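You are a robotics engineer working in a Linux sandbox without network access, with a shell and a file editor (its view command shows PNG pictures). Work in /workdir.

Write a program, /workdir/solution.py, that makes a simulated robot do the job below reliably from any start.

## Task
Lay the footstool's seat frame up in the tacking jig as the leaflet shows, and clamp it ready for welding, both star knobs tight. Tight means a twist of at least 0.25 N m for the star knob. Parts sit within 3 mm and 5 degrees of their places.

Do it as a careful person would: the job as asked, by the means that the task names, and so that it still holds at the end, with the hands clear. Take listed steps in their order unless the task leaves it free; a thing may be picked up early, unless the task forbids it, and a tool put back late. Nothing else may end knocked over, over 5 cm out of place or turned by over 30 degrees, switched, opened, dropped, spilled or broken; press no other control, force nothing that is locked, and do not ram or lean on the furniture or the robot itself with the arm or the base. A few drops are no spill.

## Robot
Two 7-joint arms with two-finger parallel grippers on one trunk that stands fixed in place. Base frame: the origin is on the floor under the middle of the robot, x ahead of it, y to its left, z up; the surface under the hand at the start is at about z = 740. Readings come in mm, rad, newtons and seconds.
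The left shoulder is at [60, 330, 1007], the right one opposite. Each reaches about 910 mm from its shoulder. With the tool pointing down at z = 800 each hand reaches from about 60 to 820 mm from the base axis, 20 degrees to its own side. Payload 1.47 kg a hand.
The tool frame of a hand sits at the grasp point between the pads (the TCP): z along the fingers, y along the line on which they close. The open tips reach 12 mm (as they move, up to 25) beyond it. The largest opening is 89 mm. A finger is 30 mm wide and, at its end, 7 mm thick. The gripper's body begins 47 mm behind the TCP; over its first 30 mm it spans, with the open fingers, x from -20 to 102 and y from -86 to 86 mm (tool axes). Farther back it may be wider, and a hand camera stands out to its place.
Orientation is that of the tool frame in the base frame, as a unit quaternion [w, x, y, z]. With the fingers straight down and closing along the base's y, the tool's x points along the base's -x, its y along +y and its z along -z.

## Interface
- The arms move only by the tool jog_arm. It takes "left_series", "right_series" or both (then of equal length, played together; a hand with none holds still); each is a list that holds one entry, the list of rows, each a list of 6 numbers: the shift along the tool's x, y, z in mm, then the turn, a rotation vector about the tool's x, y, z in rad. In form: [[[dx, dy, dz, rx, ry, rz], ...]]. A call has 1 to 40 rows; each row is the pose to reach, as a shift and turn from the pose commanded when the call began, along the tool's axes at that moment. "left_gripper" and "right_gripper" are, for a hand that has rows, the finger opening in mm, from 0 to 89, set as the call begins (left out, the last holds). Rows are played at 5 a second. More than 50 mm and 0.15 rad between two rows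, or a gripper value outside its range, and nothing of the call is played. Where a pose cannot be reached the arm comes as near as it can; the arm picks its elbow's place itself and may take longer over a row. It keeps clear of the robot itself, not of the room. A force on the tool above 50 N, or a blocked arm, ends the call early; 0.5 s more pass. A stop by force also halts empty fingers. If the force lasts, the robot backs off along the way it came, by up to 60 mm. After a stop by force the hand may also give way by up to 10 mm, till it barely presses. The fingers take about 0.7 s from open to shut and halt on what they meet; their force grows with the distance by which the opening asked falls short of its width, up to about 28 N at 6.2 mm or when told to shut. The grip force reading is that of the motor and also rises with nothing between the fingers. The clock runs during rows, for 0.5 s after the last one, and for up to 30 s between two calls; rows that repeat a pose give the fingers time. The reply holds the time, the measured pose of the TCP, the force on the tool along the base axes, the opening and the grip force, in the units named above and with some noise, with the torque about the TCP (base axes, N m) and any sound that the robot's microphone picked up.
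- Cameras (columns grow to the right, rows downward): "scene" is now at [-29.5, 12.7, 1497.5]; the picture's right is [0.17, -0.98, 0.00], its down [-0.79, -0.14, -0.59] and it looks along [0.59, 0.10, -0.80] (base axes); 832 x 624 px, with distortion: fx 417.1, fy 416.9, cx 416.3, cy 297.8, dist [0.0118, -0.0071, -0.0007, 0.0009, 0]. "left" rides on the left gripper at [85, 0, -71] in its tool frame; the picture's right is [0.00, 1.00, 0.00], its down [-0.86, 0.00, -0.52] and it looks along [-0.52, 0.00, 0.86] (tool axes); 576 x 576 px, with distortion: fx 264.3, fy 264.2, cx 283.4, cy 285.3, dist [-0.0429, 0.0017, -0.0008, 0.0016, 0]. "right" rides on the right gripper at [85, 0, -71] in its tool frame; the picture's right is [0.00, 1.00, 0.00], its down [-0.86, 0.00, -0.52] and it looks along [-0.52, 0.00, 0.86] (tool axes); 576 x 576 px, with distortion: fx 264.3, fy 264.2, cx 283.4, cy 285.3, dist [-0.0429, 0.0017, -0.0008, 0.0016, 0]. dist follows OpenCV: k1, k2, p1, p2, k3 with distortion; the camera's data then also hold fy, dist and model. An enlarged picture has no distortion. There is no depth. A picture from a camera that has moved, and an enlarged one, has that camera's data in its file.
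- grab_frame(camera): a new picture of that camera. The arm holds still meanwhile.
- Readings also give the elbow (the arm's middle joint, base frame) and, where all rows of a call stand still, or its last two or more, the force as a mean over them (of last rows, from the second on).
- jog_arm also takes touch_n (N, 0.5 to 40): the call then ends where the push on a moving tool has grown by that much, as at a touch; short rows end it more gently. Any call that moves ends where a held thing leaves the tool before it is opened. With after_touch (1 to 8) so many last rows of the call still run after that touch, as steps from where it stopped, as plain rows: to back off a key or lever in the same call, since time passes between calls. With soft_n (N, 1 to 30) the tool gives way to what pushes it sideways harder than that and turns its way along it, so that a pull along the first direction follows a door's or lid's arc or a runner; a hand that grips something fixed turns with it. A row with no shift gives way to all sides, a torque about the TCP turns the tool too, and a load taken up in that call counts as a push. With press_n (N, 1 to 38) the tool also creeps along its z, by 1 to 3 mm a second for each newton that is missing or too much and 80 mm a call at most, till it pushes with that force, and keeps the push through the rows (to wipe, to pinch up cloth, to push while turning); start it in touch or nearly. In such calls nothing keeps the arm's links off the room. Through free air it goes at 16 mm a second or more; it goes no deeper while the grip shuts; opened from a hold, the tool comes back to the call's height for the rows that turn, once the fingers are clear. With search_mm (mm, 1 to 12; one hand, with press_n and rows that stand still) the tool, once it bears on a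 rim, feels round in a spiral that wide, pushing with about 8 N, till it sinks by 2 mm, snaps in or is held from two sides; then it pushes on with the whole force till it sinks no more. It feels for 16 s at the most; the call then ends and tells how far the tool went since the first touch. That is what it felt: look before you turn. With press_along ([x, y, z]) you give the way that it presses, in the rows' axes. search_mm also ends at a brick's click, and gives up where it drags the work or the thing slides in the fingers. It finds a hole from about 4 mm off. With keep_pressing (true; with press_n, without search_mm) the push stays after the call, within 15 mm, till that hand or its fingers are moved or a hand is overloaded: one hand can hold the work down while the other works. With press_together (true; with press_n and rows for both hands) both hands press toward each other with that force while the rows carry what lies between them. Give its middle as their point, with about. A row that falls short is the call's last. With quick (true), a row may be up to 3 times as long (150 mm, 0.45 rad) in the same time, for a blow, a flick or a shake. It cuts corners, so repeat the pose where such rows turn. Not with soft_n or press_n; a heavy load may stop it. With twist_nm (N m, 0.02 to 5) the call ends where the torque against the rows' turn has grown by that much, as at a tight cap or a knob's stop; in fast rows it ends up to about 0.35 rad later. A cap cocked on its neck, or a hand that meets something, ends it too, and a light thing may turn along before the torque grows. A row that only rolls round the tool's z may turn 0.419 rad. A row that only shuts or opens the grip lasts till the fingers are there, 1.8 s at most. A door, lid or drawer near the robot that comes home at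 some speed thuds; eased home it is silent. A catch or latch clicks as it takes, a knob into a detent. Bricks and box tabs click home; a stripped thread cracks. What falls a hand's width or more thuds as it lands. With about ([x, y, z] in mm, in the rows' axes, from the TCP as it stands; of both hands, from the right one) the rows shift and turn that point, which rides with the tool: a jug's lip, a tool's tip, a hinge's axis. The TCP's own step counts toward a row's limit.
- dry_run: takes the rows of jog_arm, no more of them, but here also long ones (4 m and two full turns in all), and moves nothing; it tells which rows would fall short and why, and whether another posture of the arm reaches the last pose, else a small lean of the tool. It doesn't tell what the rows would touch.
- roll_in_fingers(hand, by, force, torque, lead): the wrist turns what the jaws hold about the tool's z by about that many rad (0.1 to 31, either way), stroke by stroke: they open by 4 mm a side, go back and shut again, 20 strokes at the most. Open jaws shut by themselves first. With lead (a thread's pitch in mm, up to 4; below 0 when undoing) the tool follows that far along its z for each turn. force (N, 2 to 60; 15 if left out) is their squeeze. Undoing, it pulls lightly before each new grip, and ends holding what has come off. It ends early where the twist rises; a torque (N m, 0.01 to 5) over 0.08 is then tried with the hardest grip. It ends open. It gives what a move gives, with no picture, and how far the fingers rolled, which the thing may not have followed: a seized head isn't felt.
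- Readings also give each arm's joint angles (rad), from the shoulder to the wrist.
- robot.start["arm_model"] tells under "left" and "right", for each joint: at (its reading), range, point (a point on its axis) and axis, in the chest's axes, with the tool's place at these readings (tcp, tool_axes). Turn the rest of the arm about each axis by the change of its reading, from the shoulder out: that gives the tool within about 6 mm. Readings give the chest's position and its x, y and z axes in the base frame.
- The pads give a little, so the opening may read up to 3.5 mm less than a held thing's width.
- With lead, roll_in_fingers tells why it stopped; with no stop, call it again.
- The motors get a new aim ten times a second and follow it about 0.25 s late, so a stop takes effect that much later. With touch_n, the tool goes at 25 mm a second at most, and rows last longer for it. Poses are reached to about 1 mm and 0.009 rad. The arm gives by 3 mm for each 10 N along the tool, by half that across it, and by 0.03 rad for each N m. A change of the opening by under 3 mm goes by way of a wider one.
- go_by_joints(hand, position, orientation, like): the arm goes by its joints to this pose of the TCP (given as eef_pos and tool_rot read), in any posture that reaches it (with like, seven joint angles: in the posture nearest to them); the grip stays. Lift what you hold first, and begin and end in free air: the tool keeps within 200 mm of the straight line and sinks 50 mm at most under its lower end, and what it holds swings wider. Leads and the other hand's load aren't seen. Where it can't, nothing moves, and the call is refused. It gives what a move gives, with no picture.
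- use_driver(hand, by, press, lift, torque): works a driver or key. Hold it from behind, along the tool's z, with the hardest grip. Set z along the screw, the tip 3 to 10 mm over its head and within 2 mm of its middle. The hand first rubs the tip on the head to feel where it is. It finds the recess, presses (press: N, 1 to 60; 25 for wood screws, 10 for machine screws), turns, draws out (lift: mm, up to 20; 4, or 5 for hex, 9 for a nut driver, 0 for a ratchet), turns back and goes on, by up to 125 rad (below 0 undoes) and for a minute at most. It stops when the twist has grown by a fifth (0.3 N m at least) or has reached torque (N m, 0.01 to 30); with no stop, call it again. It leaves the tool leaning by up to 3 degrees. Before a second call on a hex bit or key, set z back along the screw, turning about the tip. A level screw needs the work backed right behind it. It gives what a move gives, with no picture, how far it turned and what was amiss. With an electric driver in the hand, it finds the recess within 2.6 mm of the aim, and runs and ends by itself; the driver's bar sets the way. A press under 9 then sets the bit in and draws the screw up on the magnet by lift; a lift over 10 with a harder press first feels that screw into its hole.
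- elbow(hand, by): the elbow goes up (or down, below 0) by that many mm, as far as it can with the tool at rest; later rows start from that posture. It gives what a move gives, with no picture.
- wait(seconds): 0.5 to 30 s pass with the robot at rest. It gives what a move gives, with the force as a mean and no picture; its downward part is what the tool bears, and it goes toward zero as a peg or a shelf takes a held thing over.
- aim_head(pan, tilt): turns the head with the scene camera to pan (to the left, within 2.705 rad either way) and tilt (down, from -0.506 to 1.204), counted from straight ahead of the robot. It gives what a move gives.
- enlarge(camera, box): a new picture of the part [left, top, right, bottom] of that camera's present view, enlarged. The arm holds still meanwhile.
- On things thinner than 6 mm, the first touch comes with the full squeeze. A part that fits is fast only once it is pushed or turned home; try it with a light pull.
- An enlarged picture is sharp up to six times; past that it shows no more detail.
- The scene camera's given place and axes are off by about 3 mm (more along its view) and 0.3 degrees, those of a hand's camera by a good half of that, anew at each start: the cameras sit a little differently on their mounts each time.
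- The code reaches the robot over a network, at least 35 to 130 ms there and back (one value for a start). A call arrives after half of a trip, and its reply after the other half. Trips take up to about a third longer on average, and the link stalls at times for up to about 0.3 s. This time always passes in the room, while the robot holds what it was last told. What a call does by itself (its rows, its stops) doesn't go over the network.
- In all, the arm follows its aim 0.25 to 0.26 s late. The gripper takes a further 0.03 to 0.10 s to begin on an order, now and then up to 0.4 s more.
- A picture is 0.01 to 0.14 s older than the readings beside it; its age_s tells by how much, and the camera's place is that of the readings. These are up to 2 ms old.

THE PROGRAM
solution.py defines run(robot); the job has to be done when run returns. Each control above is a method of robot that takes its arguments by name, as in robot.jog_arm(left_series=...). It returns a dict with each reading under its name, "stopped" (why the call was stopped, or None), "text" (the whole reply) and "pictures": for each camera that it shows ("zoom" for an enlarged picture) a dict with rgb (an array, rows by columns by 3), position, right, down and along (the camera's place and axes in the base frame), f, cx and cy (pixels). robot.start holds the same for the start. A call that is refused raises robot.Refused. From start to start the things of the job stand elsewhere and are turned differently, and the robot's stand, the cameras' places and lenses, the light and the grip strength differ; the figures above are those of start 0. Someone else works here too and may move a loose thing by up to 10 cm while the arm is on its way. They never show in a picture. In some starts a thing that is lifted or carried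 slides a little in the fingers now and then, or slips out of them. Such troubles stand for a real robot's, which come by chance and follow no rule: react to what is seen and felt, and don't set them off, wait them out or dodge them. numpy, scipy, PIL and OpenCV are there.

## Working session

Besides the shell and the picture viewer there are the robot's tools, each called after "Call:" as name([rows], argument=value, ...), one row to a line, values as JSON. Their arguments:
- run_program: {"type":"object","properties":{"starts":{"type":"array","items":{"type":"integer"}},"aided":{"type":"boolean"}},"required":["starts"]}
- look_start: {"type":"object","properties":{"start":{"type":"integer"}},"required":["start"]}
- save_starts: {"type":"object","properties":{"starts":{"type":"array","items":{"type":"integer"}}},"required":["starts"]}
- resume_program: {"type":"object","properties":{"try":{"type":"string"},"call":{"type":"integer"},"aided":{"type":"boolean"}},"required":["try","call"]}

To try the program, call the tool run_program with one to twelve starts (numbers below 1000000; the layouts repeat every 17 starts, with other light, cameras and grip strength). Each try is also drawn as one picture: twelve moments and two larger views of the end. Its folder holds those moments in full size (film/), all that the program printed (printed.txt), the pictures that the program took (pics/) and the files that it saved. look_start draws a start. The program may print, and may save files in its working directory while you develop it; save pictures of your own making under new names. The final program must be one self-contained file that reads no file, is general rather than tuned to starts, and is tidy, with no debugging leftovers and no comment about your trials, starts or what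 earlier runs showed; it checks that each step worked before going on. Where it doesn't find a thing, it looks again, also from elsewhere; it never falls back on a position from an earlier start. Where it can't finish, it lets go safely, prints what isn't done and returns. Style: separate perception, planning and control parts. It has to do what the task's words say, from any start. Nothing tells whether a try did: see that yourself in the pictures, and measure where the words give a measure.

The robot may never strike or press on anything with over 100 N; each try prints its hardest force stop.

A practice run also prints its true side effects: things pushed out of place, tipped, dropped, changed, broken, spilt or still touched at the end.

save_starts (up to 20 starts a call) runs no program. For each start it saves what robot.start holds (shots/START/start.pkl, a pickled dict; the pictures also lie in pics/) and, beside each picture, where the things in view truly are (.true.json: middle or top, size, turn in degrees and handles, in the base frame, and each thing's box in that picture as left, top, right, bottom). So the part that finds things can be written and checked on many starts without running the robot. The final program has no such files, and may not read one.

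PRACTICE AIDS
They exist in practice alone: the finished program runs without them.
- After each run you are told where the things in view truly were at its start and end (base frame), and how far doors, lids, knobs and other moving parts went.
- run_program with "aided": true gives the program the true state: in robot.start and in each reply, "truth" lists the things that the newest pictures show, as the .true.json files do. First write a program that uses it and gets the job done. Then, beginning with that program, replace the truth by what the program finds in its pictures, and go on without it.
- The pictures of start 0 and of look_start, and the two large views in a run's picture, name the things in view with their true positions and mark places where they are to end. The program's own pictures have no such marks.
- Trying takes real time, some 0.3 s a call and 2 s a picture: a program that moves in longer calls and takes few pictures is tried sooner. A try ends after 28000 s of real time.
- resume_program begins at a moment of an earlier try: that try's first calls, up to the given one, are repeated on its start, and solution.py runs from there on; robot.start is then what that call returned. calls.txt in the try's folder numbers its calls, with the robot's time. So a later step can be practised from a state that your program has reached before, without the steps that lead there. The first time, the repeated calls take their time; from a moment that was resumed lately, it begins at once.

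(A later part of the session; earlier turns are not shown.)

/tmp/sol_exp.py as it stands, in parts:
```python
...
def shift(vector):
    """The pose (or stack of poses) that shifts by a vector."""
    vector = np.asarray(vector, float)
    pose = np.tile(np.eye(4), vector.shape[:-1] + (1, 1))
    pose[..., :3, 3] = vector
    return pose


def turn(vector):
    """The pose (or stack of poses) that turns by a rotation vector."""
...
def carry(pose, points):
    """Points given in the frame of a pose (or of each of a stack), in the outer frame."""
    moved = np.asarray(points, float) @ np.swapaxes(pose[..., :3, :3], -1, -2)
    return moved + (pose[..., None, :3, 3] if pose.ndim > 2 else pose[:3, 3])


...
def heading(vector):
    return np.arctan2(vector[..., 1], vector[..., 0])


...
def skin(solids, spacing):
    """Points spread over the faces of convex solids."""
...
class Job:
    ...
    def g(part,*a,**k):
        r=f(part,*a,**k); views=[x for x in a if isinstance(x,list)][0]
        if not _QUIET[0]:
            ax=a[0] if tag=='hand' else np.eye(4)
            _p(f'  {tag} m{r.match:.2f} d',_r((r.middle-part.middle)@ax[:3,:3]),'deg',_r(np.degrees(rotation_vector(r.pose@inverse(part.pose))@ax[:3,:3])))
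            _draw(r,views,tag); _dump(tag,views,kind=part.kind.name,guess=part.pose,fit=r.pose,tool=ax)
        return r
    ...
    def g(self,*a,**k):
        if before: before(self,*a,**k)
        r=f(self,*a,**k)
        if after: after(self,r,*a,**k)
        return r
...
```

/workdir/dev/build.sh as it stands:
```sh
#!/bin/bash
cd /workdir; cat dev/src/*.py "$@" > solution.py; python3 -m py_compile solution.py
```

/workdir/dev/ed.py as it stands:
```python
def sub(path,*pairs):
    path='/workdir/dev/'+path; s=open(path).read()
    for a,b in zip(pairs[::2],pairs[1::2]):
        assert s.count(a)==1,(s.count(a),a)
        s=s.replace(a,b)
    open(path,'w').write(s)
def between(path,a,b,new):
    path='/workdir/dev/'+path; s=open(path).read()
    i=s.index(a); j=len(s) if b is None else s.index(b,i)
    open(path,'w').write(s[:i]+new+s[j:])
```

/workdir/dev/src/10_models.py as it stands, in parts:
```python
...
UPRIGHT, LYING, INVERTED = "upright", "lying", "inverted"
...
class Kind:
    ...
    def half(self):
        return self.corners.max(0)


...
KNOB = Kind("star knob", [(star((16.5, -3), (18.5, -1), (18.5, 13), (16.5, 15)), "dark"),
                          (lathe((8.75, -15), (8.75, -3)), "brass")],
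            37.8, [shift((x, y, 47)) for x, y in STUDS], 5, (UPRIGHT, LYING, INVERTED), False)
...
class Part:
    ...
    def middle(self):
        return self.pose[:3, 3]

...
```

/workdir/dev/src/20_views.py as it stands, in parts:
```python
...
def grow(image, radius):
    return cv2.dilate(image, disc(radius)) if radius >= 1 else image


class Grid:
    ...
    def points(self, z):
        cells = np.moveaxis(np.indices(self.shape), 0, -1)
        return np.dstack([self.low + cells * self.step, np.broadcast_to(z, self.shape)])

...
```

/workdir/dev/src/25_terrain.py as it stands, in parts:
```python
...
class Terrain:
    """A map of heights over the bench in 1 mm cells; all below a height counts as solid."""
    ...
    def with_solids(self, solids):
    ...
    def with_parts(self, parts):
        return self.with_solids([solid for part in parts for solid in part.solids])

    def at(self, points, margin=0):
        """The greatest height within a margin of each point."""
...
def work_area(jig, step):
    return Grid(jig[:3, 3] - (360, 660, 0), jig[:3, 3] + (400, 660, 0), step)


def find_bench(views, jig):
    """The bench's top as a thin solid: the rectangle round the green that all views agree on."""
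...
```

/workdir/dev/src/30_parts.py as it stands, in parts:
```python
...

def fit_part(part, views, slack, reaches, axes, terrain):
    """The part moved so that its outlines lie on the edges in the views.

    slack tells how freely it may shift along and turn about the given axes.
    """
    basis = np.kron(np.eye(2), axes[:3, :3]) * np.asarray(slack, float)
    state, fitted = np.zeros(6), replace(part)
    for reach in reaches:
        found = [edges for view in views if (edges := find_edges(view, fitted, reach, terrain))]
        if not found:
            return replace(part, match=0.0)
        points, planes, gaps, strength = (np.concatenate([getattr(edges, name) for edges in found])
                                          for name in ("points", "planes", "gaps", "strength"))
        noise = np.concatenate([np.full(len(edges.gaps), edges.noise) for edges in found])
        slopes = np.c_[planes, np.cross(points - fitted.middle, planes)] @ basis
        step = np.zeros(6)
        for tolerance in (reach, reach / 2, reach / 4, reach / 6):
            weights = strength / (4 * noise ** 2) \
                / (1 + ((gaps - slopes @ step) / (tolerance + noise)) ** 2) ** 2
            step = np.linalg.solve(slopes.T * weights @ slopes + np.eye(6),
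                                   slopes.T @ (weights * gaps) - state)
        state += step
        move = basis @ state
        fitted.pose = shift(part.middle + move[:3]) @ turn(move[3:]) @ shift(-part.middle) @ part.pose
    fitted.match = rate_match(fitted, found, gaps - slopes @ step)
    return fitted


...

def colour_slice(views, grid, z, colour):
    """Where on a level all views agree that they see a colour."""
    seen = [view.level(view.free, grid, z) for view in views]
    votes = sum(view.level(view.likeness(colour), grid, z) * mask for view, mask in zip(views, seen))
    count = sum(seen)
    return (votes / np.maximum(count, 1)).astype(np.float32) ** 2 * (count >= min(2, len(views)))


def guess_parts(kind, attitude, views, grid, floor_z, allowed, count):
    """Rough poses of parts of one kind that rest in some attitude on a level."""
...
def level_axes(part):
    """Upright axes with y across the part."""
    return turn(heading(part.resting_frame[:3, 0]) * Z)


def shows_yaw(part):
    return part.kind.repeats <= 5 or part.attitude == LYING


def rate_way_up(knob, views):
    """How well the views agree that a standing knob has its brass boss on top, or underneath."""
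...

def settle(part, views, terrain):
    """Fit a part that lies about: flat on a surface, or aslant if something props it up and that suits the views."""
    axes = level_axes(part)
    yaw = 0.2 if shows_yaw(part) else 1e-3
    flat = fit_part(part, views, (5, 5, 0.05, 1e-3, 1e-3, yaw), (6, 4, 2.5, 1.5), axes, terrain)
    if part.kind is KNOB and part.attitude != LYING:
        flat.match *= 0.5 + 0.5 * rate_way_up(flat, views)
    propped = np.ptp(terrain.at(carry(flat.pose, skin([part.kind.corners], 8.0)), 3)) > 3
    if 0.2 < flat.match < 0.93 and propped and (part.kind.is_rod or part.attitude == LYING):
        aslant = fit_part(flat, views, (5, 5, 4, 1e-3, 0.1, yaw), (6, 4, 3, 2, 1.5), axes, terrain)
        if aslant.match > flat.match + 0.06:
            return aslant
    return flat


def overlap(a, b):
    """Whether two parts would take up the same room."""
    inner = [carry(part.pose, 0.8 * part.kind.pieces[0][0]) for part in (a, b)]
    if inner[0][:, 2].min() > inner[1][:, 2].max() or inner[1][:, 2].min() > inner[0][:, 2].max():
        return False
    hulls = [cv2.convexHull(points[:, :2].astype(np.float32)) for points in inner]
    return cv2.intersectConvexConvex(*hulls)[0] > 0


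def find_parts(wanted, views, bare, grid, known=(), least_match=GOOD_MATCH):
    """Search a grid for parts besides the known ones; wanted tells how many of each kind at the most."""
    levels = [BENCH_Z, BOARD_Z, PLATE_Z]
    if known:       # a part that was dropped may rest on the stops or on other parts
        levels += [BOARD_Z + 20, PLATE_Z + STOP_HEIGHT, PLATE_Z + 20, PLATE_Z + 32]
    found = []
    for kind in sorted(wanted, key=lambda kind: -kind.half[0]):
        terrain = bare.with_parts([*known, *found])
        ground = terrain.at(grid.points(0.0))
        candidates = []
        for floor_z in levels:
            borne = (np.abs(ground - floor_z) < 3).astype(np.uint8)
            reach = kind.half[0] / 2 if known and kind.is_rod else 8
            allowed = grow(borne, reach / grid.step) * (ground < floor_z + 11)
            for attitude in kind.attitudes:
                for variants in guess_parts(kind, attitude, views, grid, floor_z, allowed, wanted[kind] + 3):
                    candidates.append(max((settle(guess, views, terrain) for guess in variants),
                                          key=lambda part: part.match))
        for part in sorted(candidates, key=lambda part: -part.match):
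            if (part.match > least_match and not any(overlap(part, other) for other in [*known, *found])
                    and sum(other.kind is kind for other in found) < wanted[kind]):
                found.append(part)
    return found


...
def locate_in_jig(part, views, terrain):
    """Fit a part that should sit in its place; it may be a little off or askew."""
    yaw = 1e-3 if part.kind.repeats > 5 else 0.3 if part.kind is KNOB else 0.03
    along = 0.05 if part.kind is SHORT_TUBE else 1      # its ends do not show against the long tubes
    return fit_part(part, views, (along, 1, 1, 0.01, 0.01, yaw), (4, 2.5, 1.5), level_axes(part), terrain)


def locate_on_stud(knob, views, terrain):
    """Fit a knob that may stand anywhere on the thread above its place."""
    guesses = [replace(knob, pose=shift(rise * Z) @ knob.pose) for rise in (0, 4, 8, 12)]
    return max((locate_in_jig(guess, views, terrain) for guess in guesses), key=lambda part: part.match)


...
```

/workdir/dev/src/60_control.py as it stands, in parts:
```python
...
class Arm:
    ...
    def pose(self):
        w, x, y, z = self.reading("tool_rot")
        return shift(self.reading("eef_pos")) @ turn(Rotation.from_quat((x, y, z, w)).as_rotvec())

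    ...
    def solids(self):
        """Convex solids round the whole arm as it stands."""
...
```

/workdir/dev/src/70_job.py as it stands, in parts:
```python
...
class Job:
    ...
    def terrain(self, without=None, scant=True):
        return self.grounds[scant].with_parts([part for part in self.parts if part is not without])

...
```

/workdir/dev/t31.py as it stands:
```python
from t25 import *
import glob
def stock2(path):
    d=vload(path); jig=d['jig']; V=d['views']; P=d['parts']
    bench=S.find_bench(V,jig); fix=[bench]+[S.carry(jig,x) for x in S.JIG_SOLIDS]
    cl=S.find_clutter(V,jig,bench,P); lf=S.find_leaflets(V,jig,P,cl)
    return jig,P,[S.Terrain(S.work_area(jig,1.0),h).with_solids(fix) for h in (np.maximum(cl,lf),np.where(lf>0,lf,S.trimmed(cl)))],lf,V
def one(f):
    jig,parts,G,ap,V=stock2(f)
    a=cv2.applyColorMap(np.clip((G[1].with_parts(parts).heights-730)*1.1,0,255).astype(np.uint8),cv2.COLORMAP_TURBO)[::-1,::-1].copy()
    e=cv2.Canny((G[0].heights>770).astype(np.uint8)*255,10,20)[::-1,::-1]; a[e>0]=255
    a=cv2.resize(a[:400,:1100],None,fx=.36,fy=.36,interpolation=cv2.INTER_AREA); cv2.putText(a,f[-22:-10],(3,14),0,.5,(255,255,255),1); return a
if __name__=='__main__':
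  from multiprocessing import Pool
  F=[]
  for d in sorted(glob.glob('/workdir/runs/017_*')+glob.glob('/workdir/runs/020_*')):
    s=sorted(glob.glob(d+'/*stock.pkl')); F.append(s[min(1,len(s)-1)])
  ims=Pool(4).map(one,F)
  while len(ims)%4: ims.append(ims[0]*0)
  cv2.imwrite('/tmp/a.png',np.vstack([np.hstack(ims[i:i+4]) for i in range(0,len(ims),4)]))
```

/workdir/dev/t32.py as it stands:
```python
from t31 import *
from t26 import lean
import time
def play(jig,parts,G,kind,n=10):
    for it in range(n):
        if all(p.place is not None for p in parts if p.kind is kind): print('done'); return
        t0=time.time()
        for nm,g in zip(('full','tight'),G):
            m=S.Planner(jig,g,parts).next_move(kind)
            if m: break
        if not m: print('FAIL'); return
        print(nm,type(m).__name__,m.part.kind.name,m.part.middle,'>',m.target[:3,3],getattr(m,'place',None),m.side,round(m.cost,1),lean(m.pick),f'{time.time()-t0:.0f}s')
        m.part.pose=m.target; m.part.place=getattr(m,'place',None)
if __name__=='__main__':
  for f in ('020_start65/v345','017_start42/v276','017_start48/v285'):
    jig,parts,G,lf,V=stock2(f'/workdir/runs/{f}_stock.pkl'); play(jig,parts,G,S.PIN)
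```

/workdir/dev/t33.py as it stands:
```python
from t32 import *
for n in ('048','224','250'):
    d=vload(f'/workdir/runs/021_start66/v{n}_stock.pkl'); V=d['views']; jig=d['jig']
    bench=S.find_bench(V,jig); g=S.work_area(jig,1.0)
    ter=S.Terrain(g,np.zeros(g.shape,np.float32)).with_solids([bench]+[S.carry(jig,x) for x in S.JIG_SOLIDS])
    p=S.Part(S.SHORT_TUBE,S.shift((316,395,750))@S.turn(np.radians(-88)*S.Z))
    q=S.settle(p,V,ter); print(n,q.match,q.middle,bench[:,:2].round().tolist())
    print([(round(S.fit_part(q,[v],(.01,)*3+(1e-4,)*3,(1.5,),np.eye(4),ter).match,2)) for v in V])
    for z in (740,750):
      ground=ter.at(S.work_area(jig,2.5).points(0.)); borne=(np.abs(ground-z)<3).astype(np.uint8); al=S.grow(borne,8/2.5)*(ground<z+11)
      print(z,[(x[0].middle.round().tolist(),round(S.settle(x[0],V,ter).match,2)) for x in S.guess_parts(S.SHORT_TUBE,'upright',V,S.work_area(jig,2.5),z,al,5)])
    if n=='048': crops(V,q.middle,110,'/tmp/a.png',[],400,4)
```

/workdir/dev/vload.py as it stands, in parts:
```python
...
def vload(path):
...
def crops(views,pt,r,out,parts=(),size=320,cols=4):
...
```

View /tmp/a.png

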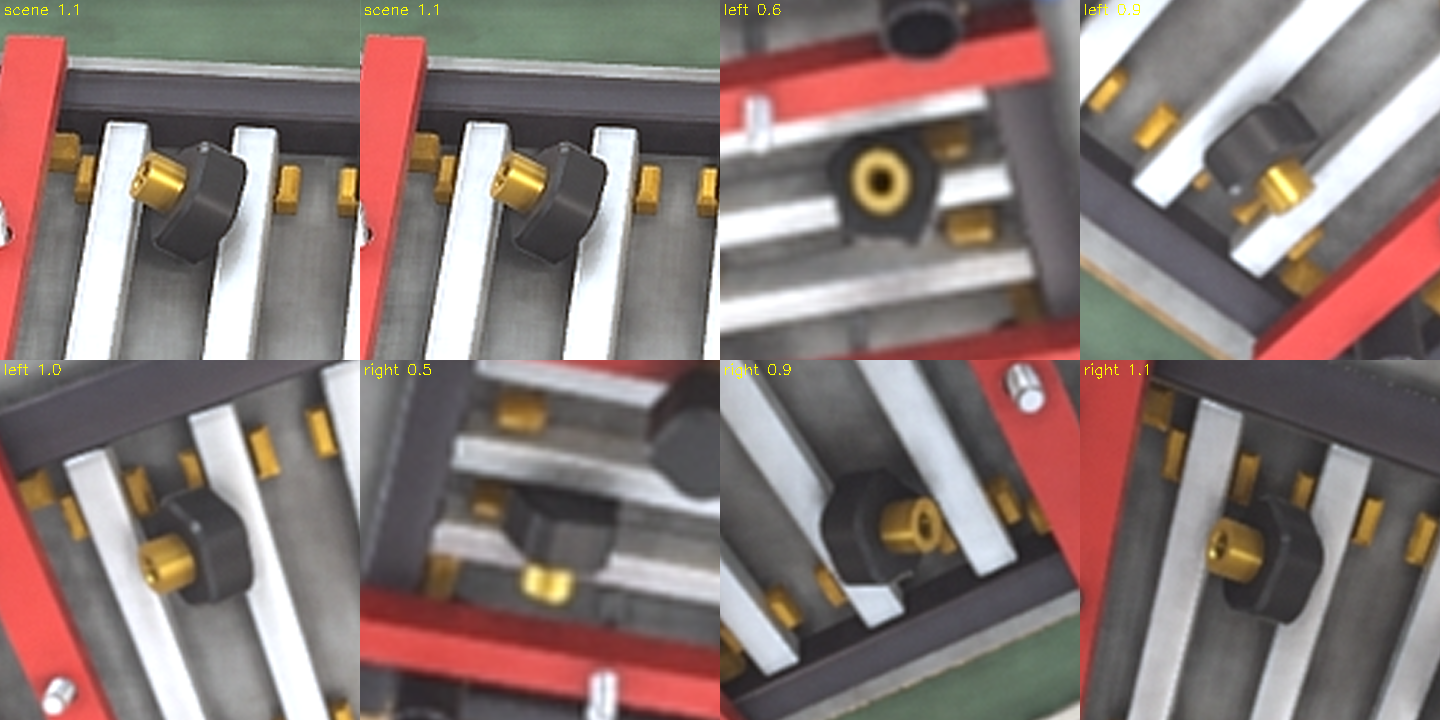

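```bash
cd /workdir && for d in runs/017_* runs/02[01]_*; do awk -v D=${d#runs/} '/STOCK/ && !j {j=$0; sub(/.*jig /,"",j); sub(/ real.*/,"",j)} /MOVE|SLIDE/{m=$0; sub(/c[0-9.]+ lean.*/,"",m)} /held thing left/{s=$0; sub(/F \[.*/,"",s); sub(/stop:.*tool[^[]*/,"",s); print D, j, "|", m, "|", s; p=1} /new/&&p{print "      ",$0; p=0}' $d/log.txt; done | cut -c1-200
```

```text
017_start38 [439.9, -9.84, 766.3] | [321 642] MOVE leg socket upright [241.0, -91.0, 771.0] > 3 left  | [332 674]   [326.9, -28.5, 884.3] 
017_start38 [439.9, -9.84, 766.3] | [321 642] MOVE leg socket upright [241.0, -91.0, 771.0] > 3 left  | [332 674] TROUBLE the left arm was stopped: stopped in row 7 (left hand): the held thing left th
       [359 732]    new leg socket [243.1, -70.3, 771.0] yaw -0.0 z axis [0.0, -0.0, 1.0] m 0.93 None
017_start38 [439.9, -9.84, 766.3] | [437 884] MOVE clamp bar upright [465.0, -325.0, 756.0] > 1 right  | [446 899]   [455.3, -186.8, 867.4] 
017_start38 [439.9, -9.84, 766.3] | [437 884] MOVE clamp bar upright [465.0, -325.0, 756.0] > 1 right  | [446 899] TROUBLE the right arm was stopped: stopped in row 7 (right hand): the held thing left
       [473 961]    new clamp bar [464.3, -327.3, 755.9] yaw -1.0 z axis [0.0, -0.0, 1.0] m 0.98 None
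017_start38 [439.9, -9.84, 766.3] | [527 1085] MOVE clamp bar upright [458.0, 443.0, 746.0] > 0 left  | [533 1102]   [458.0, 441.2, 832.7] 
017_start38 [439.9, -9.84, 766.3] | [527 1085] MOVE clamp bar upright [458.0, 443.0, 746.0] > 0 left  | [533 1102] TROUBLE the left arm was stopped: stopped in row 6 (left hand): the held thing left t
017_start42 [640.04, 90.18, 766.14] | [93 189] MOVE stop pin upright [671.0, 556.0, 762.0] > 3 left  | [100 203]   [669.7, 552.4, 845.2] 
017_start42 [640.04, 90.18, 766.14] | [93 189] MOVE stop pin upright [671.0, 556.0, 762.0] > 3 left  | [100 203] TROUBLE the left arm was stopped: stopped in row 6 (left hand): the held thing left the
       [128 267]    new stop pin [651.1, 568.9, 747.0] yaw -42.0 z axis [-0.88, 0.48, -0.0] m 0.96 None
020_start42 [640.03, 90.26, 765.84] | [75 165] MOVE stop pin upright [589.0, 420.0, 772.0] > 0 left  | [83 180]   [588.7, 419.6, 855.4] 
020_start42 [640.03, 90.26, 765.84] | [75 165] MOVE stop pin upright [589.0, 420.0, 772.0] > 0 left  | [83 180] TROUBLE the left arm was stopped: stopped in row 6 (left hand): the held thing left the 
       [110 238]    new star knob [596.5, 545.9, 757.6] yaw 118.0 z axis [-0.03, 1.0, 0.0] m 0.91 None
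020_start48 [590.02, -10.07, 766.05] | [150 316] MOVE stop pin lying [480.0, 308.0, 757.0] > 3 left  | [159 342]   [687.7, 125.3, 857.2] 
020_start48 [590.02, -10.07, 766.05] | [150 316] MOVE stop pin lying [480.0, 308.0, 757.0] > 3 left  | [159 342] TROUBLE the left arm was stopped: stopped in row 7 (left hand): the held thing left the
       [188 406]    new stop pin [674.6, 97.2, 773.0] yaw -47.0 z axis [0.59, -0.81, 0.0] m 0.91 None
020_start48 [590.02, -10.07, 766.05] | [266 573] MOVE short tube upright [639.0, 247.0, 760.0] > 1 left  | [275 597]   [638.7, 248.8, 837.7] 
020_start48 [590.02, -10.07, 766.05] | [266 573] MOVE short tube upright [639.0, 247.0, 760.0] > 1 left  | [275 597] TROUBLE the left arm was stopped: stopped in row 1 (left hand): the held thing left
       [303 661]    new short tube [639.4, 252.3, 759.9] yaw -0.0 z axis [-0.0, 0.0, 1.0] m 0.98 None
020_start52 [590.02, 90.14, 765.96] | [259 492] MOVE thin tube upright [368.0, -215.0, 748.0] > 1 left  | [268 507]   [368.5, -214.3, 834.3] 
020_start52 [590.02, 90.14, 765.96] | [259 492] MOVE thin tube upright [368.0, -215.0, 748.0] > 1 left  | [268 507] TROUBLE the left arm was stopped: stopped in row 1 (left hand): the held thing left 
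       [297 569]    new thin tube [359.7, -212.3, 747.5] yaw 107.0 z axis [-0.0, 0.0, 1.0] m 1.0 None
020_start52 [590.02, 90.14, 765.96] | [440 822] MOVE clamp bar upright [615.0, -225.0, 756.0] > 0 right  | [447 835]   [627.8, -227.1, 836.9] 
020_start52 [590.02, 90.14, 765.96] | [440 822] MOVE clamp bar upright [615.0, -225.0, 756.0] > 0 right  | [447 835] TROUBLE the right arm was stopped: stopped in row 6 (right hand): the held thing le
       [475 898]    new star knob [600.8, -101.7, 765.0] yaw -8.0 z axis [0.0, -0.0, 1.0] m 0.94 None
020_start54 [590.03, -59.68, 765.96] | [257 482] MOVE thin tube upright [471.0, -317.0, 758.0] > 2 right  | [264 495]   [485.3, -317.8, 842.7] 
020_start54 [590.03, -59.68, 765.96] | [257 482] MOVE thin tube upright [471.0, -317.0, 758.0] > 2 right  | [264 495] TROUBLE the right arm was stopped: stopped in row 6 (right hand): the held thing l
020_start54 [590.03, -59.68, 765.96] | [471 1057] MOVE star knob lying [753.0, -512.0, 758.0] > None right  | [480 1093]   [757.2, -511.4, 836.8] 
020_start54 [590.03, -59.68, 765.96] | [471 1057] MOVE star knob lying [753.0, -512.0, 758.0] > None right  | [480 1093] TROUBLE the right arm was stopped: stopped in row 6 (right hand): the held thin
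       [508 1156]    new star knob [990.0, -542.4, 755.3] yaw -79.0 z axis [-0.09, 0.99, -0.12] m 0.5 None
020_start59 [639.95, 90.3, 765.72] | [81 165] MOVE stop pin lying [641.0, 543.0, 747.0] > None left  | [89 185]   [603.8, 474.4, 868.4] 
020_start59 [639.95, 90.3, 765.72] | [81 165] MOVE stop pin lying [641.0, 543.0, 747.0] > None left  | [89 185] TROUBLE the left arm was stopped: stopped in row 8 (left hand): the held thing left the 
       [116 246]    new star knob [486.5, 29.6, 767.6] yaw 10.0 z axis [0.0, 1.0, 0.0] m 0.87 None
020_start59 [639.95, 90.3, 765.72] | [232 474] MOVE long tube upright [605.0, 295.0, 760.0] > 1 left  | [243 501]   [658.8, 190.2, 871.5] 
020_start59 [639.95, 90.3, 765.72] | [232 474] MOVE long tube upright [605.0, 295.0, 760.0] > 1 left  | [243 501] TROUBLE the left arm was stopped: stopped in row 11 (left hand): the held thing left t
       [271 564]    new long tube [645.2, 291.1, 759.9] yaw 175.0 z axis [0.0, -0.0, 1.0] m 0.97 None
020_start59 [639.95, 90.3, 765.72] | [492 973] MOVE leg socket upright [419.0, -25.0, 761.0] > 3 left  | [502 997]   [420.4, -27.2, 850.0] 
020_start59 [639.95, 90.3, 765.72] | [492 973] MOVE leg socket upright [419.0, -25.0, 761.0] > 3 left  | [502 997] TROUBLE the left arm was stopped: stopped in row 1 (left hand): the held thing left t
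020_start59 [639.95, 90.3, 765.72] | [529 1055] MOVE leg socket upright [699.0, -218.0, 771.0] > 1 right  | [538 1075]   [634.1, 10.0, 885.4] 
020_start59 [639.95, 90.3, 765.72] | [529 1055] MOVE leg socket upright [699.0, -218.0, 771.0] > 1 right  | [538 1075] TROUBLE the right arm was stopped: stopped in row 14 (right hand): the held thing
       [565 1136]    new leg socket [627.4, -91.2, 762.5] yaw -85.0 z axis [1.0, 0.08, 0.0] m 0.89 None
020_start65 [589.96, -9.99, 765.97] | [204 453] MOVE stop pin lying [504.0, -133.0, 773.0] > None right  | [210 475]   [497.6, -125.8, 856.9] 
020_start65 [589.96, -9.99, 765.97] | [204 453] MOVE stop pin lying [504.0, -133.0, 773.0] > None right  | [210 475] TROUBLE the right arm was stopped: stopped in row 6 (right hand): the held thing le
       [238 536]    new stop pin [509.0, -133.6, 773.0] yaw -163.0 z axis [-0.8, 0.6, 0.0] m 0.83 None
021_start67 [539.99, 89.96, 766.09] | [293 569] MOVE thin tube upright [361.0, -13.0, 758.0] > 0 right  | [299 583]   [397.4, -68.9, 793.3] 
021_start67 [539.99, 89.96, 766.09] | [293 569] MOVE thin tube upright [361.0, -13.0, 758.0] > 0 right  | [299 583] TROUBLE the right arm was stopped: stopped in row 10 (right hand): the held thing le
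       [328 648]    new thin tube [377.2, -36.6, 757.5] yaw 108.0 z axis [0.0, -0.0, 1.0] m 1.0 None
021_start68 [589.97, 90.01, 766.18] | [79 160] MOVE stop pin upright [498.0, 394.0, 772.0] > 0 left  | [87 174]   [498.4, 394.3, 854.0] 
021_start68 [589.97, 90.01, 766.18] | [79 160] MOVE stop pin upright [498.0, 394.0, 772.0] > 0 left  | [87 174] TROUBLE the left arm was stopped: stopped in row 6 (left hand): the held thing left the 
       [115 234]    new star knob [492.0, 323.8, 765.0] yaw 23.0 z axis [-0.0, 0.0, 1.0] m 0.73 None
021_start68 [589.97, 90.01, 766.18] | [281 524] MOVE thin tube upright [523.0, -359.0, 748.0] > 1 right  | [287 538]   [495.5, -241.7, 827.1] 
021_start68 [589.97, 90.01, 766.18] | [281 524] MOVE thin tube upright [523.0, -359.0, 748.0] > 1 right  | [287 538] TROUBLE the right arm was stopped: stopped in row 18 (right hand): the held thing l
       [315 602]    new thin tube [522.2, -247.1, 757.5] yaw -179.0 z axis [-0.0, -0.0, 1.0] m 1.0 None
021_start70 [589.98, 40.03, 766.08] | [433 984] MOVE star knob upright [378.0, 351.0, 755.0] > 1 left  | [440 1002]   [411.0, 352.2, 799.1] 
021_start70 [589.98, 40.03, 766.08] | [433 984] MOVE star knob upright [378.0, 351.0, 755.0] > 1 left  | [440 1002] TROUBLE the left arm was stopped: stopped in row 8 (left hand): the held thing left 
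       [468 1061]    new star knob [372.5, 361.8, 755.0] yaw -3.0 z axis [0.0, 0.0, 1.0] m 0.79 None
021_start71 [590.11, -59.84, 765.95] | [198 371] MOVE long tube upright [555.0, -265.0, 760.0] > 1 right  | [209 397]   [569.8, -264.3, 851.0] 
021_start71 [590.11, -59.84, 765.95] | [198 371] MOVE long tube upright [555.0, -265.0, 760.0] > 1 right  | [209 397] TROUBLE the right arm was stopped: stopped in row 1 (right hand): the held thing l
021_start76 [639.94, 89.86, 766.11] | [84 168] MOVE stop pin lying [642.0, 542.0, 747.0] > None left  | [91 184]   [644.1, 539.5, 830.5] 
021_start76 [639.94, 89.86, 766.11] | [84 168] MOVE stop pin lying [642.0, 542.0, 747.0] > None left  | [91 184] TROUBLE the left arm was stopped: stopped in row 1 (left hand): the held thing left the
       [119 247]    new stop pin [647.9, 515.6, 757.0] yaw -94.0 z axis [-0.12, 0.99, -0.0] m 0.94 None
021_start76 [639.94, 89.86, 766.11] | [259 511] MOVE short tube upright [476.0, 140.0, 760.0] > 0 right  | [269 535]   [514.2, 115.4, 835.0] 
021_start76 [639.94, 89.86, 766.11] | [259 511] MOVE short tube upright [476.0, 140.0, 760.0] > 0 right  | [269 535] TROUBLE the right arm was stopped: stopped in row 14 (right hand): the held thing l
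       [298 600]    new short tube [492.9, 126.6, 760.0] yaw 84.0 z axis [0.0, 0.0, 1.0] m 0.88 None
```

```bash
cd /workdir/dev && sed -n 1,110p src/20_views.py && cat > t35.py <<'E'
from vload import *
import time
d=vload('/workdir/runs/021_start68/v578_stock.pkl'); V=d['views']; jig=d['jig']; P=[p for p in d['parts']][:]
P=[p for p in P if not(p.kind is S.KNOB and p.place==1)]
print([(p.kind.name,p.place) for p in d['parts'] if p.kind is S.KNOB])
bench=S.find_bench(V,jig); g=S.work_area(jig,1.0)
ter=S.Terrain(g,np.zeros(g.shape,np.float32)).with_solids([bench]+[S.carry(jig,x) for x in S.JIG_SOLIDS]).with_parts(P)
G=S.work_area(jig,2.5); ground=ter.at(G.points(0.))
for z in (740,750,766,770,776,786,798):
    borne=(np.abs(ground-z)<3).astype(np.uint8); al=S.grow(borne,8/2.5)*(ground<z+11)
    for a in S.KNOB.attitudes:
        print(z,a,[(x[0].middle.round().astype(int).tolist(),round(max(S.settle(y,V,ter).match for y in x),2)) for x in S.guess_parts(S.KNOB,a,V,G,z,al,4)])
t=time.time()
for yaw in np.arange(8)*np.pi/4:
  for tilt in (0.8,2.35):
    p=S.Part(S.KNOB,S.shift((627,108,788))@S.turn(yaw*S.Z)@S.turn(tilt*S.Y))
    q=S.fit_part(p,V,(5,5,5,.3,.3,.3),(8,6,4,3,2,1.5),np.eye(4),ter); print(round(yaw,1),tilt,round(q.match,2),q.middle.round(1),q.pose[:3,2].round(2))
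print(time.time()-t)
E
python3 t35.py
```

```text
# =============================================================================
# Perception: cameras and calibration
# =============================================================================

def given_camera_pose(picture):
    pose = shift(picture["position"])
    axes = np.column_stack([picture["right"], picture["down"], picture["along"]])
    pose[:3, :3] = Rotation.from_matrix(axes).as_matrix()
    return pose


class Camera:
    """What has been learnt about one camera: the errors of its given pose, and its colour cast."""

    def __init__(self):
        self.base_error = np.zeros(6)       # shift and turn along the base axes
        self.mount_error = np.zeros(6)      # shift and turn along its own axes
        self.gains = np.ones(3, np.float32)

    def true_pose(self, given):
        pose = turn(-self.base_error[3:]) @ given
        pose[:3, 3] = given[:3, 3] - self.base_error[:3]
        return pose @ shift(self.mount_error[:3]) @ turn(self.mount_error[3:])


class View:
    """An undistorted picture with its camera, and the robot's solids that may hide things."""

    def __init__(self, picture, camera, tool=None, blockers=()):
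        self.rgb = np.asarray(picture["rgb"])
        self.focal = float(picture["f"])
        self.centre = np.array([picture["cx"], picture["cy"]]) - 0.5     # pixels count from their middles
        self.given = given_camera_pose(picture)
        self.camera = camera
        self.tool = tool
        self.blockers = list(blockers)
        self.size = np.array(self.rgb.shape[1::-1])
        self.refresh()

    def refresh(self):
        """Take up the camera's calibration as it now stands."""
        self.pose = self.camera.true_pose(self.given)
        self.eye = self.pose[:3, 3]
        self._cache = {}

    def project(self, points):
        local = (np.asarray(points, float) - self.eye) @ self.pose[:3, :3]
        return local[..., :2] / np.maximum(local[..., 2:], 1.0) * self.focal + self.centre

    def on_plane(self, pixels, z):
        flat = (np.asarray(pixels, float) - self.centre) / self.focal
        rays = np.concatenate([flat, np.ones_like(flat[..., :1])], -1) @ self.pose[:3, :3].T
        return self.eye + rays * (z - self.eye[2]) / np.minimum(rays[..., 2:], -1e-3)

    def pixels_per_mm(self, point):
        return self.focal / max((point - self.eye) @ self.pose[:3, 2], 1.0)

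    def ignoring(self, solids):
        """The same view, with what lies behind or before some more solids left out."""
        view = copy.copy(self)
        view._cache = {**self._cache, "free": self.free * (1 - self.silhouette(solids, 2))}
        return view

    def cached(self, name, make):
        if name not in self._cache:
            self._cache[name] = make()
        return self._cache[name]

    @property
    def colour(self):
        """The picture with the camera's colour cast taken out."""
        return self.rgb * self.camera.gains

    @property
    def free(self):
        """1 where the robot is not in the way."""
        return self.cached("free", lambda: 1 - self.silhouette(self.blockers, 2))

    @property
    def smooth(self):
        return self.cached("smooth", lambda: cv2.GaussianBlur(self.colour, (0, 0), 0.9))

    def likeness(self, colour):
        """How much each pixel looks like one of the named colours, from 0 to 1."""
        maps = self.cached("likeness", lambda: {name: (255 * likeness).astype(np.uint8)
                                                for name, likeness in sort_colours(self.smooth).items()})
        return maps[colour] / np.float32(255)

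    def silhouette(self, solids, margin=0):
        """The pixels that convex solids cover, widened by a margin in pixels."""
        mask = np.zeros(self.rgb.shape[:2], np.uint8)
        for corners in solids:
            depth = (corners - self.eye) @ self.pose[:3, 2]
            if depth.max() > 10 and (depth.min() > 10 or len(corners := self._clip(corners, depth))):
                outline = cv2.convexHull(np.clip(self.project(corners), -3e4, 3e4).astype(np.float32))
                cv2.fillConvexPoly(mask, np.round(outline * 8).astype(np.int32), 1, shift=3)
        return grow(mask, margin)

    @staticmethod
    def _clip(corners, depth, near=10.0):
        """Cut off what lies behind the lens."""
        ahead, behind = corners[depth > near], corners[depth <= near]
        a, b = depth[depth > near][:, None, None], depth[depth <= near][None, :, None]
        cuts = ahead[:, None] + (behind[None] - ahead[:, None]) * (a - near) / (a - b)
        return np.vstack([ahead, cuts.reshape(-1, 3)])

    def sample(self, image, points, outside=0):
        """An image's values where a 2-D grid of points appears."""
        return sample(image, self.project(points), outside)
[('star knob', 0), ('star knob', 1)]
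740 upright []
740 lying [([799, 8, 758], 0.32), ([970, -391, 758], 0.31), ([661, 648, 758], 0.25), ([802, -32, 758], 0.32)]
740 inverted []
750 upright []
750 lying []
750 inverted []
766 upright [([657, 208, 781], np.float32(0.45)), ([657, -27, 781], np.float32(0.39)), ([522, -27, 781], np.float32(0.38)), ([522, 205, 781], np.float32(0.43))]
766 lying [([613, 99, 784], 0.65), ([662, 203, 784], 0.57), ([534, 208, 784], 0.37), ([632, 206, 784], 0.4)]
766 inverted [([522, -27, 781], np.float32(0.29)), ([615, 110, 781], np.float32(0.14)), ([657, 208, 781], np.float32(0.22)), ([525, 208, 781], np.float32(0.25))]
770 upright []
770 lying []
770 inverted []
776 upright [([542, -25, 791], np.float32(0.19)), ([637, -27, 791], np.float32(0.2)), ([545, 203, 791], np.float32(0.25)), ([635, 203, 791], np.float32(0.18))]
776 lying [([536, -25, 794], 0.24), ([551, 201, 794], 0.3), ([643, -29, 794], 0.21), ([629, 203, 794], 0.24)]
776 inverted [([637, 210, 791], np.float32(0.14)), ([542, 210, 791], np.float32(0.21)), ([637, -30, 791], np.float32(0.17)), ([657, 63, 791], np.float32(0.18))]
786 upright [([522, 205, 801], np.float32(0.13)), ([522, -25, 801], np.float32(0.09)), ([647, -30, 801], np.float32(0.1)), ([652, 208, 801], np.float32(0.02))]
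786 lying [([516, 196, 804], 0.11), ([524, -24, 804], 0.15), ([663, 200, 804], 0.09), ([652, -28, 804], 0.14)]
786 inverted [([657, -25, 801], np.float32(0.13)), ([657, 203, 801], np.float32(0.15)), ([520, 200, 801], np.float32(0.09)), ([520, -22, 801], np.float32(0.15))]
798 upright []
798 lying [([570, 20, 816], 0.1)]
798 inverted []
0.0 0.8 0.39 [620.2 111.7 786.8] [ 0.18 -0.32  0.93]
0.0 2.35 0.2 [624.1 109.3 793. ] [ 0.21  0.13 -0.97]
0.8 0.8 0.33 [619.6 105.5 783.4] [0.03 0.55 0.83]
0.8 2.35 0.25 [619.2 106.6 789.1] [ 0.13  0.39 -0.91]
1.6 0.8 0.26 [620.7 105.6 783.4] [-0.25  0.6   0.76]
1.6 2.35 0.23 [619.4 106.4 785.4] [ 0.17  0.63 -0.76]
2.4 0.8 0.26 [621.9 105.1 781.8] [-0.35  0.56  0.75]
2.4 2.35 0.29 [619.9 107.1 789.7] [-0.06  0.37 -0.93]
3.1 0.8 0.39 [622.6 109.1 788.2] [-0.71 -0.01  0.71]
3.1 2.35 0.27 [622.9 109.  790. ] [-0.54 -0.02 -0.84]
3.9 0.8 0.32 [623.1 111.8 785.1] [-0.64 -0.53  0.56]
3.9 2.35 0.77 [619.4 111.2 788.9] [-0.03 -0.85 -0.53]
4.7 0.8 0.49 [620.4 111.4 794.8] [ 0.11 -0.81  0.57]
4.7 2.35 0.76 [619.4 111.2 788.9] [-0.02 -0.84 -0.54]
5.5 0.8 0.5 [620.8 111.3 796.3] [ 0.11 -0.83  0.55]
5.5 2.35 0.55 [619.1 111.9 788.6] [ 0.09 -0.48 -0.87]
0.5481159687042236
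```

```bash
cd /workdir/dev && cat ed.py && python3 - <<'E'
from ed import *
sub('src/30_parts.py',
'''def fit_part(part, views, slack, reaches, axes, terrain):''',
'''def displaced(part, motion):
    """A part shifted, and turned about its middle, by a motion of six numbers."""
    return replace(part, pose=shift(part.middle + motion[:3]) @ turn(motion[3:]) @ shift(-part.middle) @ part.pose)


def fit_part(part, views, slack, reaches, axes, terrain):''',
'''        state += step
        move = basis @ state
        fitted.pose = shift(part.middle + move[:3]) @ turn(move[3:]) @ shift(-part.middle) @ part.pose
''','''        state += step
        fitted = displaced(part, basis @ state)
''')
between('src/30_parts.py','def settle(','def find_parts(','''def settle(part, views, terrain):
    """Fit a part that lies about: flat, or aslant if something props it up and that suits the views."""
    axes = level_axes(part)
    yaw = 0.2 if shows_yaw(part) else 1e-3

    def best_fit(start, motions, slack):
        starts = (displaced(start, np.kron(np.eye(2), axes[:3, :3]) @ motion) for motion in motions)
        return best_match(fit_part(guess, views, slack, (6, 4, 2.5, 1.5), axes, terrain) for guess in starts)

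    level = (5, 5, 0.05, 1e-3, 1e-3, yaw)
    flat = best_fit(part, np.zeros((1, 6)), level)
    if part.kind.is_rod and 0.25 < flat.match < 0.75:      # it may have caught on a wrong edge
        flat = best_fit(flat, [(0, aside, 0, 0, 0, swing) for aside in (0, -6, 6) for swing in (0, -0.05, 0.05)], level)
    if part.kind is KNOB and part.attitude != LYING:
        flat.match *= 0.5 + 0.5 * rate_way_up(flat, views)
    propped = np.ptp(terrain.at(carry(flat.pose, skin([part.kind.corners], 8.0)), 3)) > 3
    if 0.2 < flat.match < 0.93 and propped and (part.kind.is_rod or part.attitude == LYING):
        pitches = [0] if part.kind.is_rod or flat.match > 0.75 else [0, -0.5, 0.5]
        aslant = best_fit(flat, [(0, 0, 8 * abs(pitch), 0, pitch, 0) for pitch in pitches],
                          (5, 5, 4, 0.3 if part.kind is KNOB else 1e-3, 0.15, yaw))
        if aslant.match > flat.match + 0.06:
            return aslant
    return flat


@functools.cache
def filling(kind):
    """Points on and in a part."""
    solid = kind.pieces[0][0]
    return skin([solid, (solid + solid.mean(0)) / 2], 4.0)


def overlap(a, b):
    """Whether two parts would take up the same room."""
    if np.linalg.norm(a.middle - b.middle) > np.linalg.norm(a.kind.half) + np.linalg.norm(b.kind.half):
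        return False
    faces = ConvexHull(b.solids[0]).equations
    return (carry(a.pose, filling(a.kind)) @ faces[:, :3].T + faces[:, 3]).max(1).min() < -3.5


''')
sub('src/30_parts.py',
'''                    candidates.append(max((settle(guess, views, terrain) for guess in variants),
                                          key=lambda part: part.match))
''','''                    candidates.append(best_match(settle(guess, views, terrain) for guess in variants))
''',
'''wanted[kind] + 3)''','''wanted[kind] + 5)''',
'''    return max((locate_in_jig(guess, views, terrain) for guess in guesses), key=lambda part: part.match)''',
'''    return best_match(locate_in_jig(guess, views, terrain) for guess in guesses)''',
'''def colour_slice(''','''def best_match(parts):
    return max(parts, key=lambda part: part.match)


def colour_slice(''')
E
cd /workdir && bash dev/build.sh && cd dev && python3 t33.py | cut -c1-250; python3 t35.py | grep lying
```

```text
def sub(path,*pairs):
    path='/workdir/dev/'+path; s=open(path).read()
    for a,b in zip(pairs[::2],pairs[1::2]):
        assert s.count(a)==1,(s.count(a),a)
        s=s.replace(a,b)
    open(path,'w').write(s)
def between(path,a,b,new):
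    path='/workdir/dev/'+path; s=open(path).read()
    i=s.index(a); j=len(s) if b is None else s.index(b,i)
    open(path,'w').write(s[:i]+new+s[j:])
048 0.7065944773640724 [316.9 395.2 750. ] [[300.0, -430.0], [940.0, -430.0], [940.0, 700.0], [300.0, 700.0]]
[0.93, 0.0, 0.56, 0.61, 0.53, 0.8, 0.8, 0.0, 0.0, 0.0, 0.0, 0.67]
740 [([320.0, 392.0, 750.0], 0.7), ([870.0, -438.0, 750.0], 0.3), ([673.0, -350.0, 750.0], -0.81), ([305.0, 467.0, 750.0], 0.02), ([785.0, 27.0, 750.0], 0.49)]
750 [([435.0, -165.0, 760.0], 0.71), ([435.0, 245.0, 760.0], 0.7), ([575.0, 245.0, 760.0], 0.68), ([545.0, 312.0, 760.0], 0.88), ([575.0, -165.0, 760.0], 0.7)]
224 0.6707062466479203 [317.  395.2 749.9] [[300.0, -430.0], [940.0, -430.0], [940.0, 700.0], [300.0, 700.0]]
[0.94, 0.0, 0.65, 0.62, 0.48, 0.68, 0.57, 0.0, 0.0, 0.0, 0.0, 0.56]
740 [([323.0, 392.0, 750.0], 0.52), ([293.0, 630.0, 750.0], 0.37), ([675.0, -348.0, 750.0], -0.5), ([870.0, -438.0, 750.0], 0.33), ([293.0, 477.0, 750.0], 0.14)]
750 [([333.0, 377.0, 760.0], 0.15), ([673.0, -345.0, 760.0], -0.49), ([363.0, 340.0, 760.0], -0.05), ([428.0, 325.0, 760.0], -1.22), ([668.0, -303.0, 760.0], -1.19)]
250 0.6776521609718433 [316.9 395.2 750. ] [[300.0, -430.0], [940.0, -430.0], [940.0, 700.0], [300.0, 700.0]]
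[0.96, 0.0, 0.67, 0.53, 0.53, 0.0, 0.5, 0.0, 0.0, 0.0, 0.0, 0.0]
740 [([323.0, 392.0, 750.0], 0.56), ([675.0, -348.0, 750.0], -0.51), ([873.0, -438.0, 750.0], 0.29), ([570.0, -438.0, 750.0], 0.31), ([308.0, 392.0, 750.0], 0.68)]
750 [([333.0, 390.0, 760.0], 0.15), ([673.0, -343.0, 760.0], -0.44), ([363.0, 340.0, 760.0], -0.01), ([655.0, -305.0, 760.0], -1.22), ([365.0, 355.0, 760.0], -0.08)]
740 lying [([799, 8, 758], 0.32), ([970, -391, 758], 0.37), ([661, 648, 758], 0.25), ([802, -32, 758], 0.32)]
750 lying []
766 lying [([613, 99, 784], 0.75), ([662, 203, 784], 0.53), ([534, 208, 784], 0.45), ([632, 206, 784], 0.46)]
770 lying []
776 lying [([536, -25, 794], 0.3), ([551, 201, 794], 0.33), ([643, -29, 794], 0.28), ([629, 203, 794], 0.32)]
786 lying [([516, 196, 804], 0.11), ([524, -24, 804], 0.15), ([663, 200, 804], 0.09), ([652, -28, 804], 0.14)]
798 lying [([570, 20, 816], 0.1)]
```

```bash
cd /workdir/dev && cat > t33.py <<'E'
from t32 import *
for n in ('048','224','250'):
    d=vload(f'/workdir/runs/021_start66/v{n}_stock.pkl'); V=d['views']; jig=d['jig']
    bench=S.find_bench(V,jig); g=S.work_area(jig,1.0)
    ter=S.Terrain(g,np.zeros(g.shape,np.float32)).with_solids([bench]+[S.carry(jig,x) for x in S.JIG_SOLIDS])
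    z=740
    ground=ter.at(S.work_area(jig,2.5).points(0.)); borne=(np.abs(ground-z)<3).astype(np.uint8); al=S.grow(borne,8/2.5)*(ground<z+11)
    x=S.guess_parts(S.SHORT_TUBE,'upright',V,S.work_area(jig,2.5),z,al,5)[0][0]
    for i in range(3):
        print(n,x.middle.round(1),np.degrees(S.heading(x.pose[:3,0])).round(1),round(x.match,2))
        x=S.settle(x,V,ter)
E
python3 t33.py
```

```text
048 [320.1 392.4 750. ] 92.3 0.0
048 [316.9 395.2 750. ] 92.2 0.7
048 [316.9 395.2 749.9] 92.2 0.71
224 [322.6 392.4 750. ] 92.3 0.0
224 [321.4 395.2 750. ] 96.3 0.52
224 [320.4 395.2 750. ] 95.5 0.55
250 [322.6 392.4 750. ] 92.3 0.0
250 [321.6 395.2 750. ] 96.6 0.56
250 [320.8 395.2 750. ] 95.9 0.62
```

```bash
cd /workdir/dev && python3 - <<'E'
from ed import *
between('src/30_parts.py','def settle(','@functools.cache\ndef filling','''def fit_from(part, motions, views, slack, reaches, axes, terrain):
    """The best of several fits, which start from a part displaced along and about some axes."""
    starts = (displaced(part, np.kron(np.eye(2), axes[:3, :3]) @ motion) for motion in motions)
    return best_match(fit_part(start, views, slack, reaches, axes, terrain) for start in starts)


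def settle(part, views, terrain):
    """Fit a part that lies about: flat, or aslant if something props it up and that suits the views."""
    kind, axes = part.kind, level_axes(part)
    yaw = 0.2 if shows_yaw(part) else 1e-3
    slack, reaches = (5, 5, 0.05, 1e-3, 1e-3, yaw), (6, 4, 2.5, 1.5)
    flat = fit_part(part, views, slack, reaches, axes, terrain)
    if kind.is_rod and 0.25 < flat.match < 0.75:      # it may have caught on a wrong edge
        motions = [(0, aside, 0, 0, 0, swing / kind.half[0]) for aside in (0, -4, 4) for swing in (0, -4, 4)]
        flat = fit_from(flat, motions, views, slack, (2.5, 2, 1.5), axes, terrain)
    if kind is KNOB and part.attitude != LYING:
        flat.match *= 0.5 + 0.5 * rate_way_up(flat, views)
    propped = np.ptp(terrain.at(carry(flat.pose, skin([kind.corners], 8.0)), 3)) > 3
    if 0.2 < flat.match < 0.93 and propped and (kind.is_rod or part.attitude == LYING):
        pitches = [0] if kind.is_rod or flat.match > 0.75 else [0, -0.5, 0.5]
        motions = [(0, 0, 8 * abs(pitch), 0, pitch, 0) for pitch in pitches]
        slack = (5, 5, 4, 0.3 if kind is KNOB else 1e-3, 0.15, yaw)
        aslant = fit_from(flat, motions, views, slack, (6, 4, 3, 2, 1.5), axes, terrain)
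        if aslant.match > flat.match + 0.06:
            return aslant
    return flat


''')
E
cd /workdir && bash dev/build.sh && cd dev && python3 t33.py
```

```text
048 [320.1 392.4 750. ] 92.3 0.0
048 [316.9 395.2 750. ] 92.2 0.7
048 [316.9 395.3 749.9] 92.2 0.74
224 [322.6 392.4 750. ] 92.3 0.0
224 [322.1 395.4 750. ] 96.8 0.51
224 [321.  395.1 750. ] 95.9 0.54
250 [322.6 392.4 750. ] 92.3 0.0
250 [322.1 395.4 750. ] 97.0 0.53
250 [321.1 395.2 750. ] 96.2 0.6
```

```bash
cd /workdir/dev && cat > t33.py <<'E'
from t32 import *
for n in ('224',):
    d=vload(f'/workdir/runs/021_start66/v{n}_stock.pkl'); V=d['views']; jig=d['jig']
    bench=S.find_bench(V,jig); g=S.work_area(jig,1.0)
    ter=S.Terrain(g,np.zeros(g.shape,np.float32)).with_solids([bench]+[S.carry(jig,x) for x in S.JIG_SOLIDS])
    z=740
    ground=ter.at(S.work_area(jig,2.5).points(0.)); borne=(np.abs(ground-z)<3).astype(np.uint8); al=S.grow(borne,8/2.5)*(ground<z+11)
    x=S.guess_parts(S.SHORT_TUBE,'upright',V,S.work_area(jig,2.5),z,al,5)[0][0]
    sl=(5,5,.05,1e-3,1e-3,.2); ax=S.level_axes(x)
    f=S.fit_part(x,V,sl,(6,4,2.5,1.5),ax,ter)
    pr=lambda t,x:print(t,x.middle.round(1),np.degrees(S.heading(x.pose[:3,0])).round(1),round(x.match,2))
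    pr('first',f)
    for a in (0,-4,4):
        for s in (0,-4,4): pr((a,s),S.fit_from(f,[(0,a,0,0,0,s/69.5)],V,sl,(2.5,2,1.5),ax,ter))
    for a in (-6,6): pr(('guess',a),S.fit_from(x,[(0,a,0,0,0,0)],V,sl,(6,4,2.5,1.5),ax,ter))
    crops(V,f.middle,100,'/tmp/a.png',[f],360,4)
E
python3 t33.py
```

```text
first [325.6 395.  750. ] 90.5 0.36
(0, 0) [326.3 395.  750. ] 90.0 0.31
(0, -4) [326.  394.9 750. ] 89.2 0.34
(0, 4) [326.  395.1 750. ] 90.5 0.36
(-4, 0) [326.3 395.  750. ] 90.1 0.32
(-4, -4) [330.2 394.2 750. ] 85.0 0.14
(-4, 4) [326.4 395.3 750. ] 90.6 0.18
(4, 0) [324.9 394.9 750. ] 90.1 0.39
(4, -4) [324.9 394.8 750. ] 88.5 0.4
(4, 4) [322.1 395.4 750. ] 96.8 0.51
('guess', -6) [326.3 395.  750. ] 90.0 0.32
('guess', 6) [318.4 395.  750. ] 93.8 0.53
```

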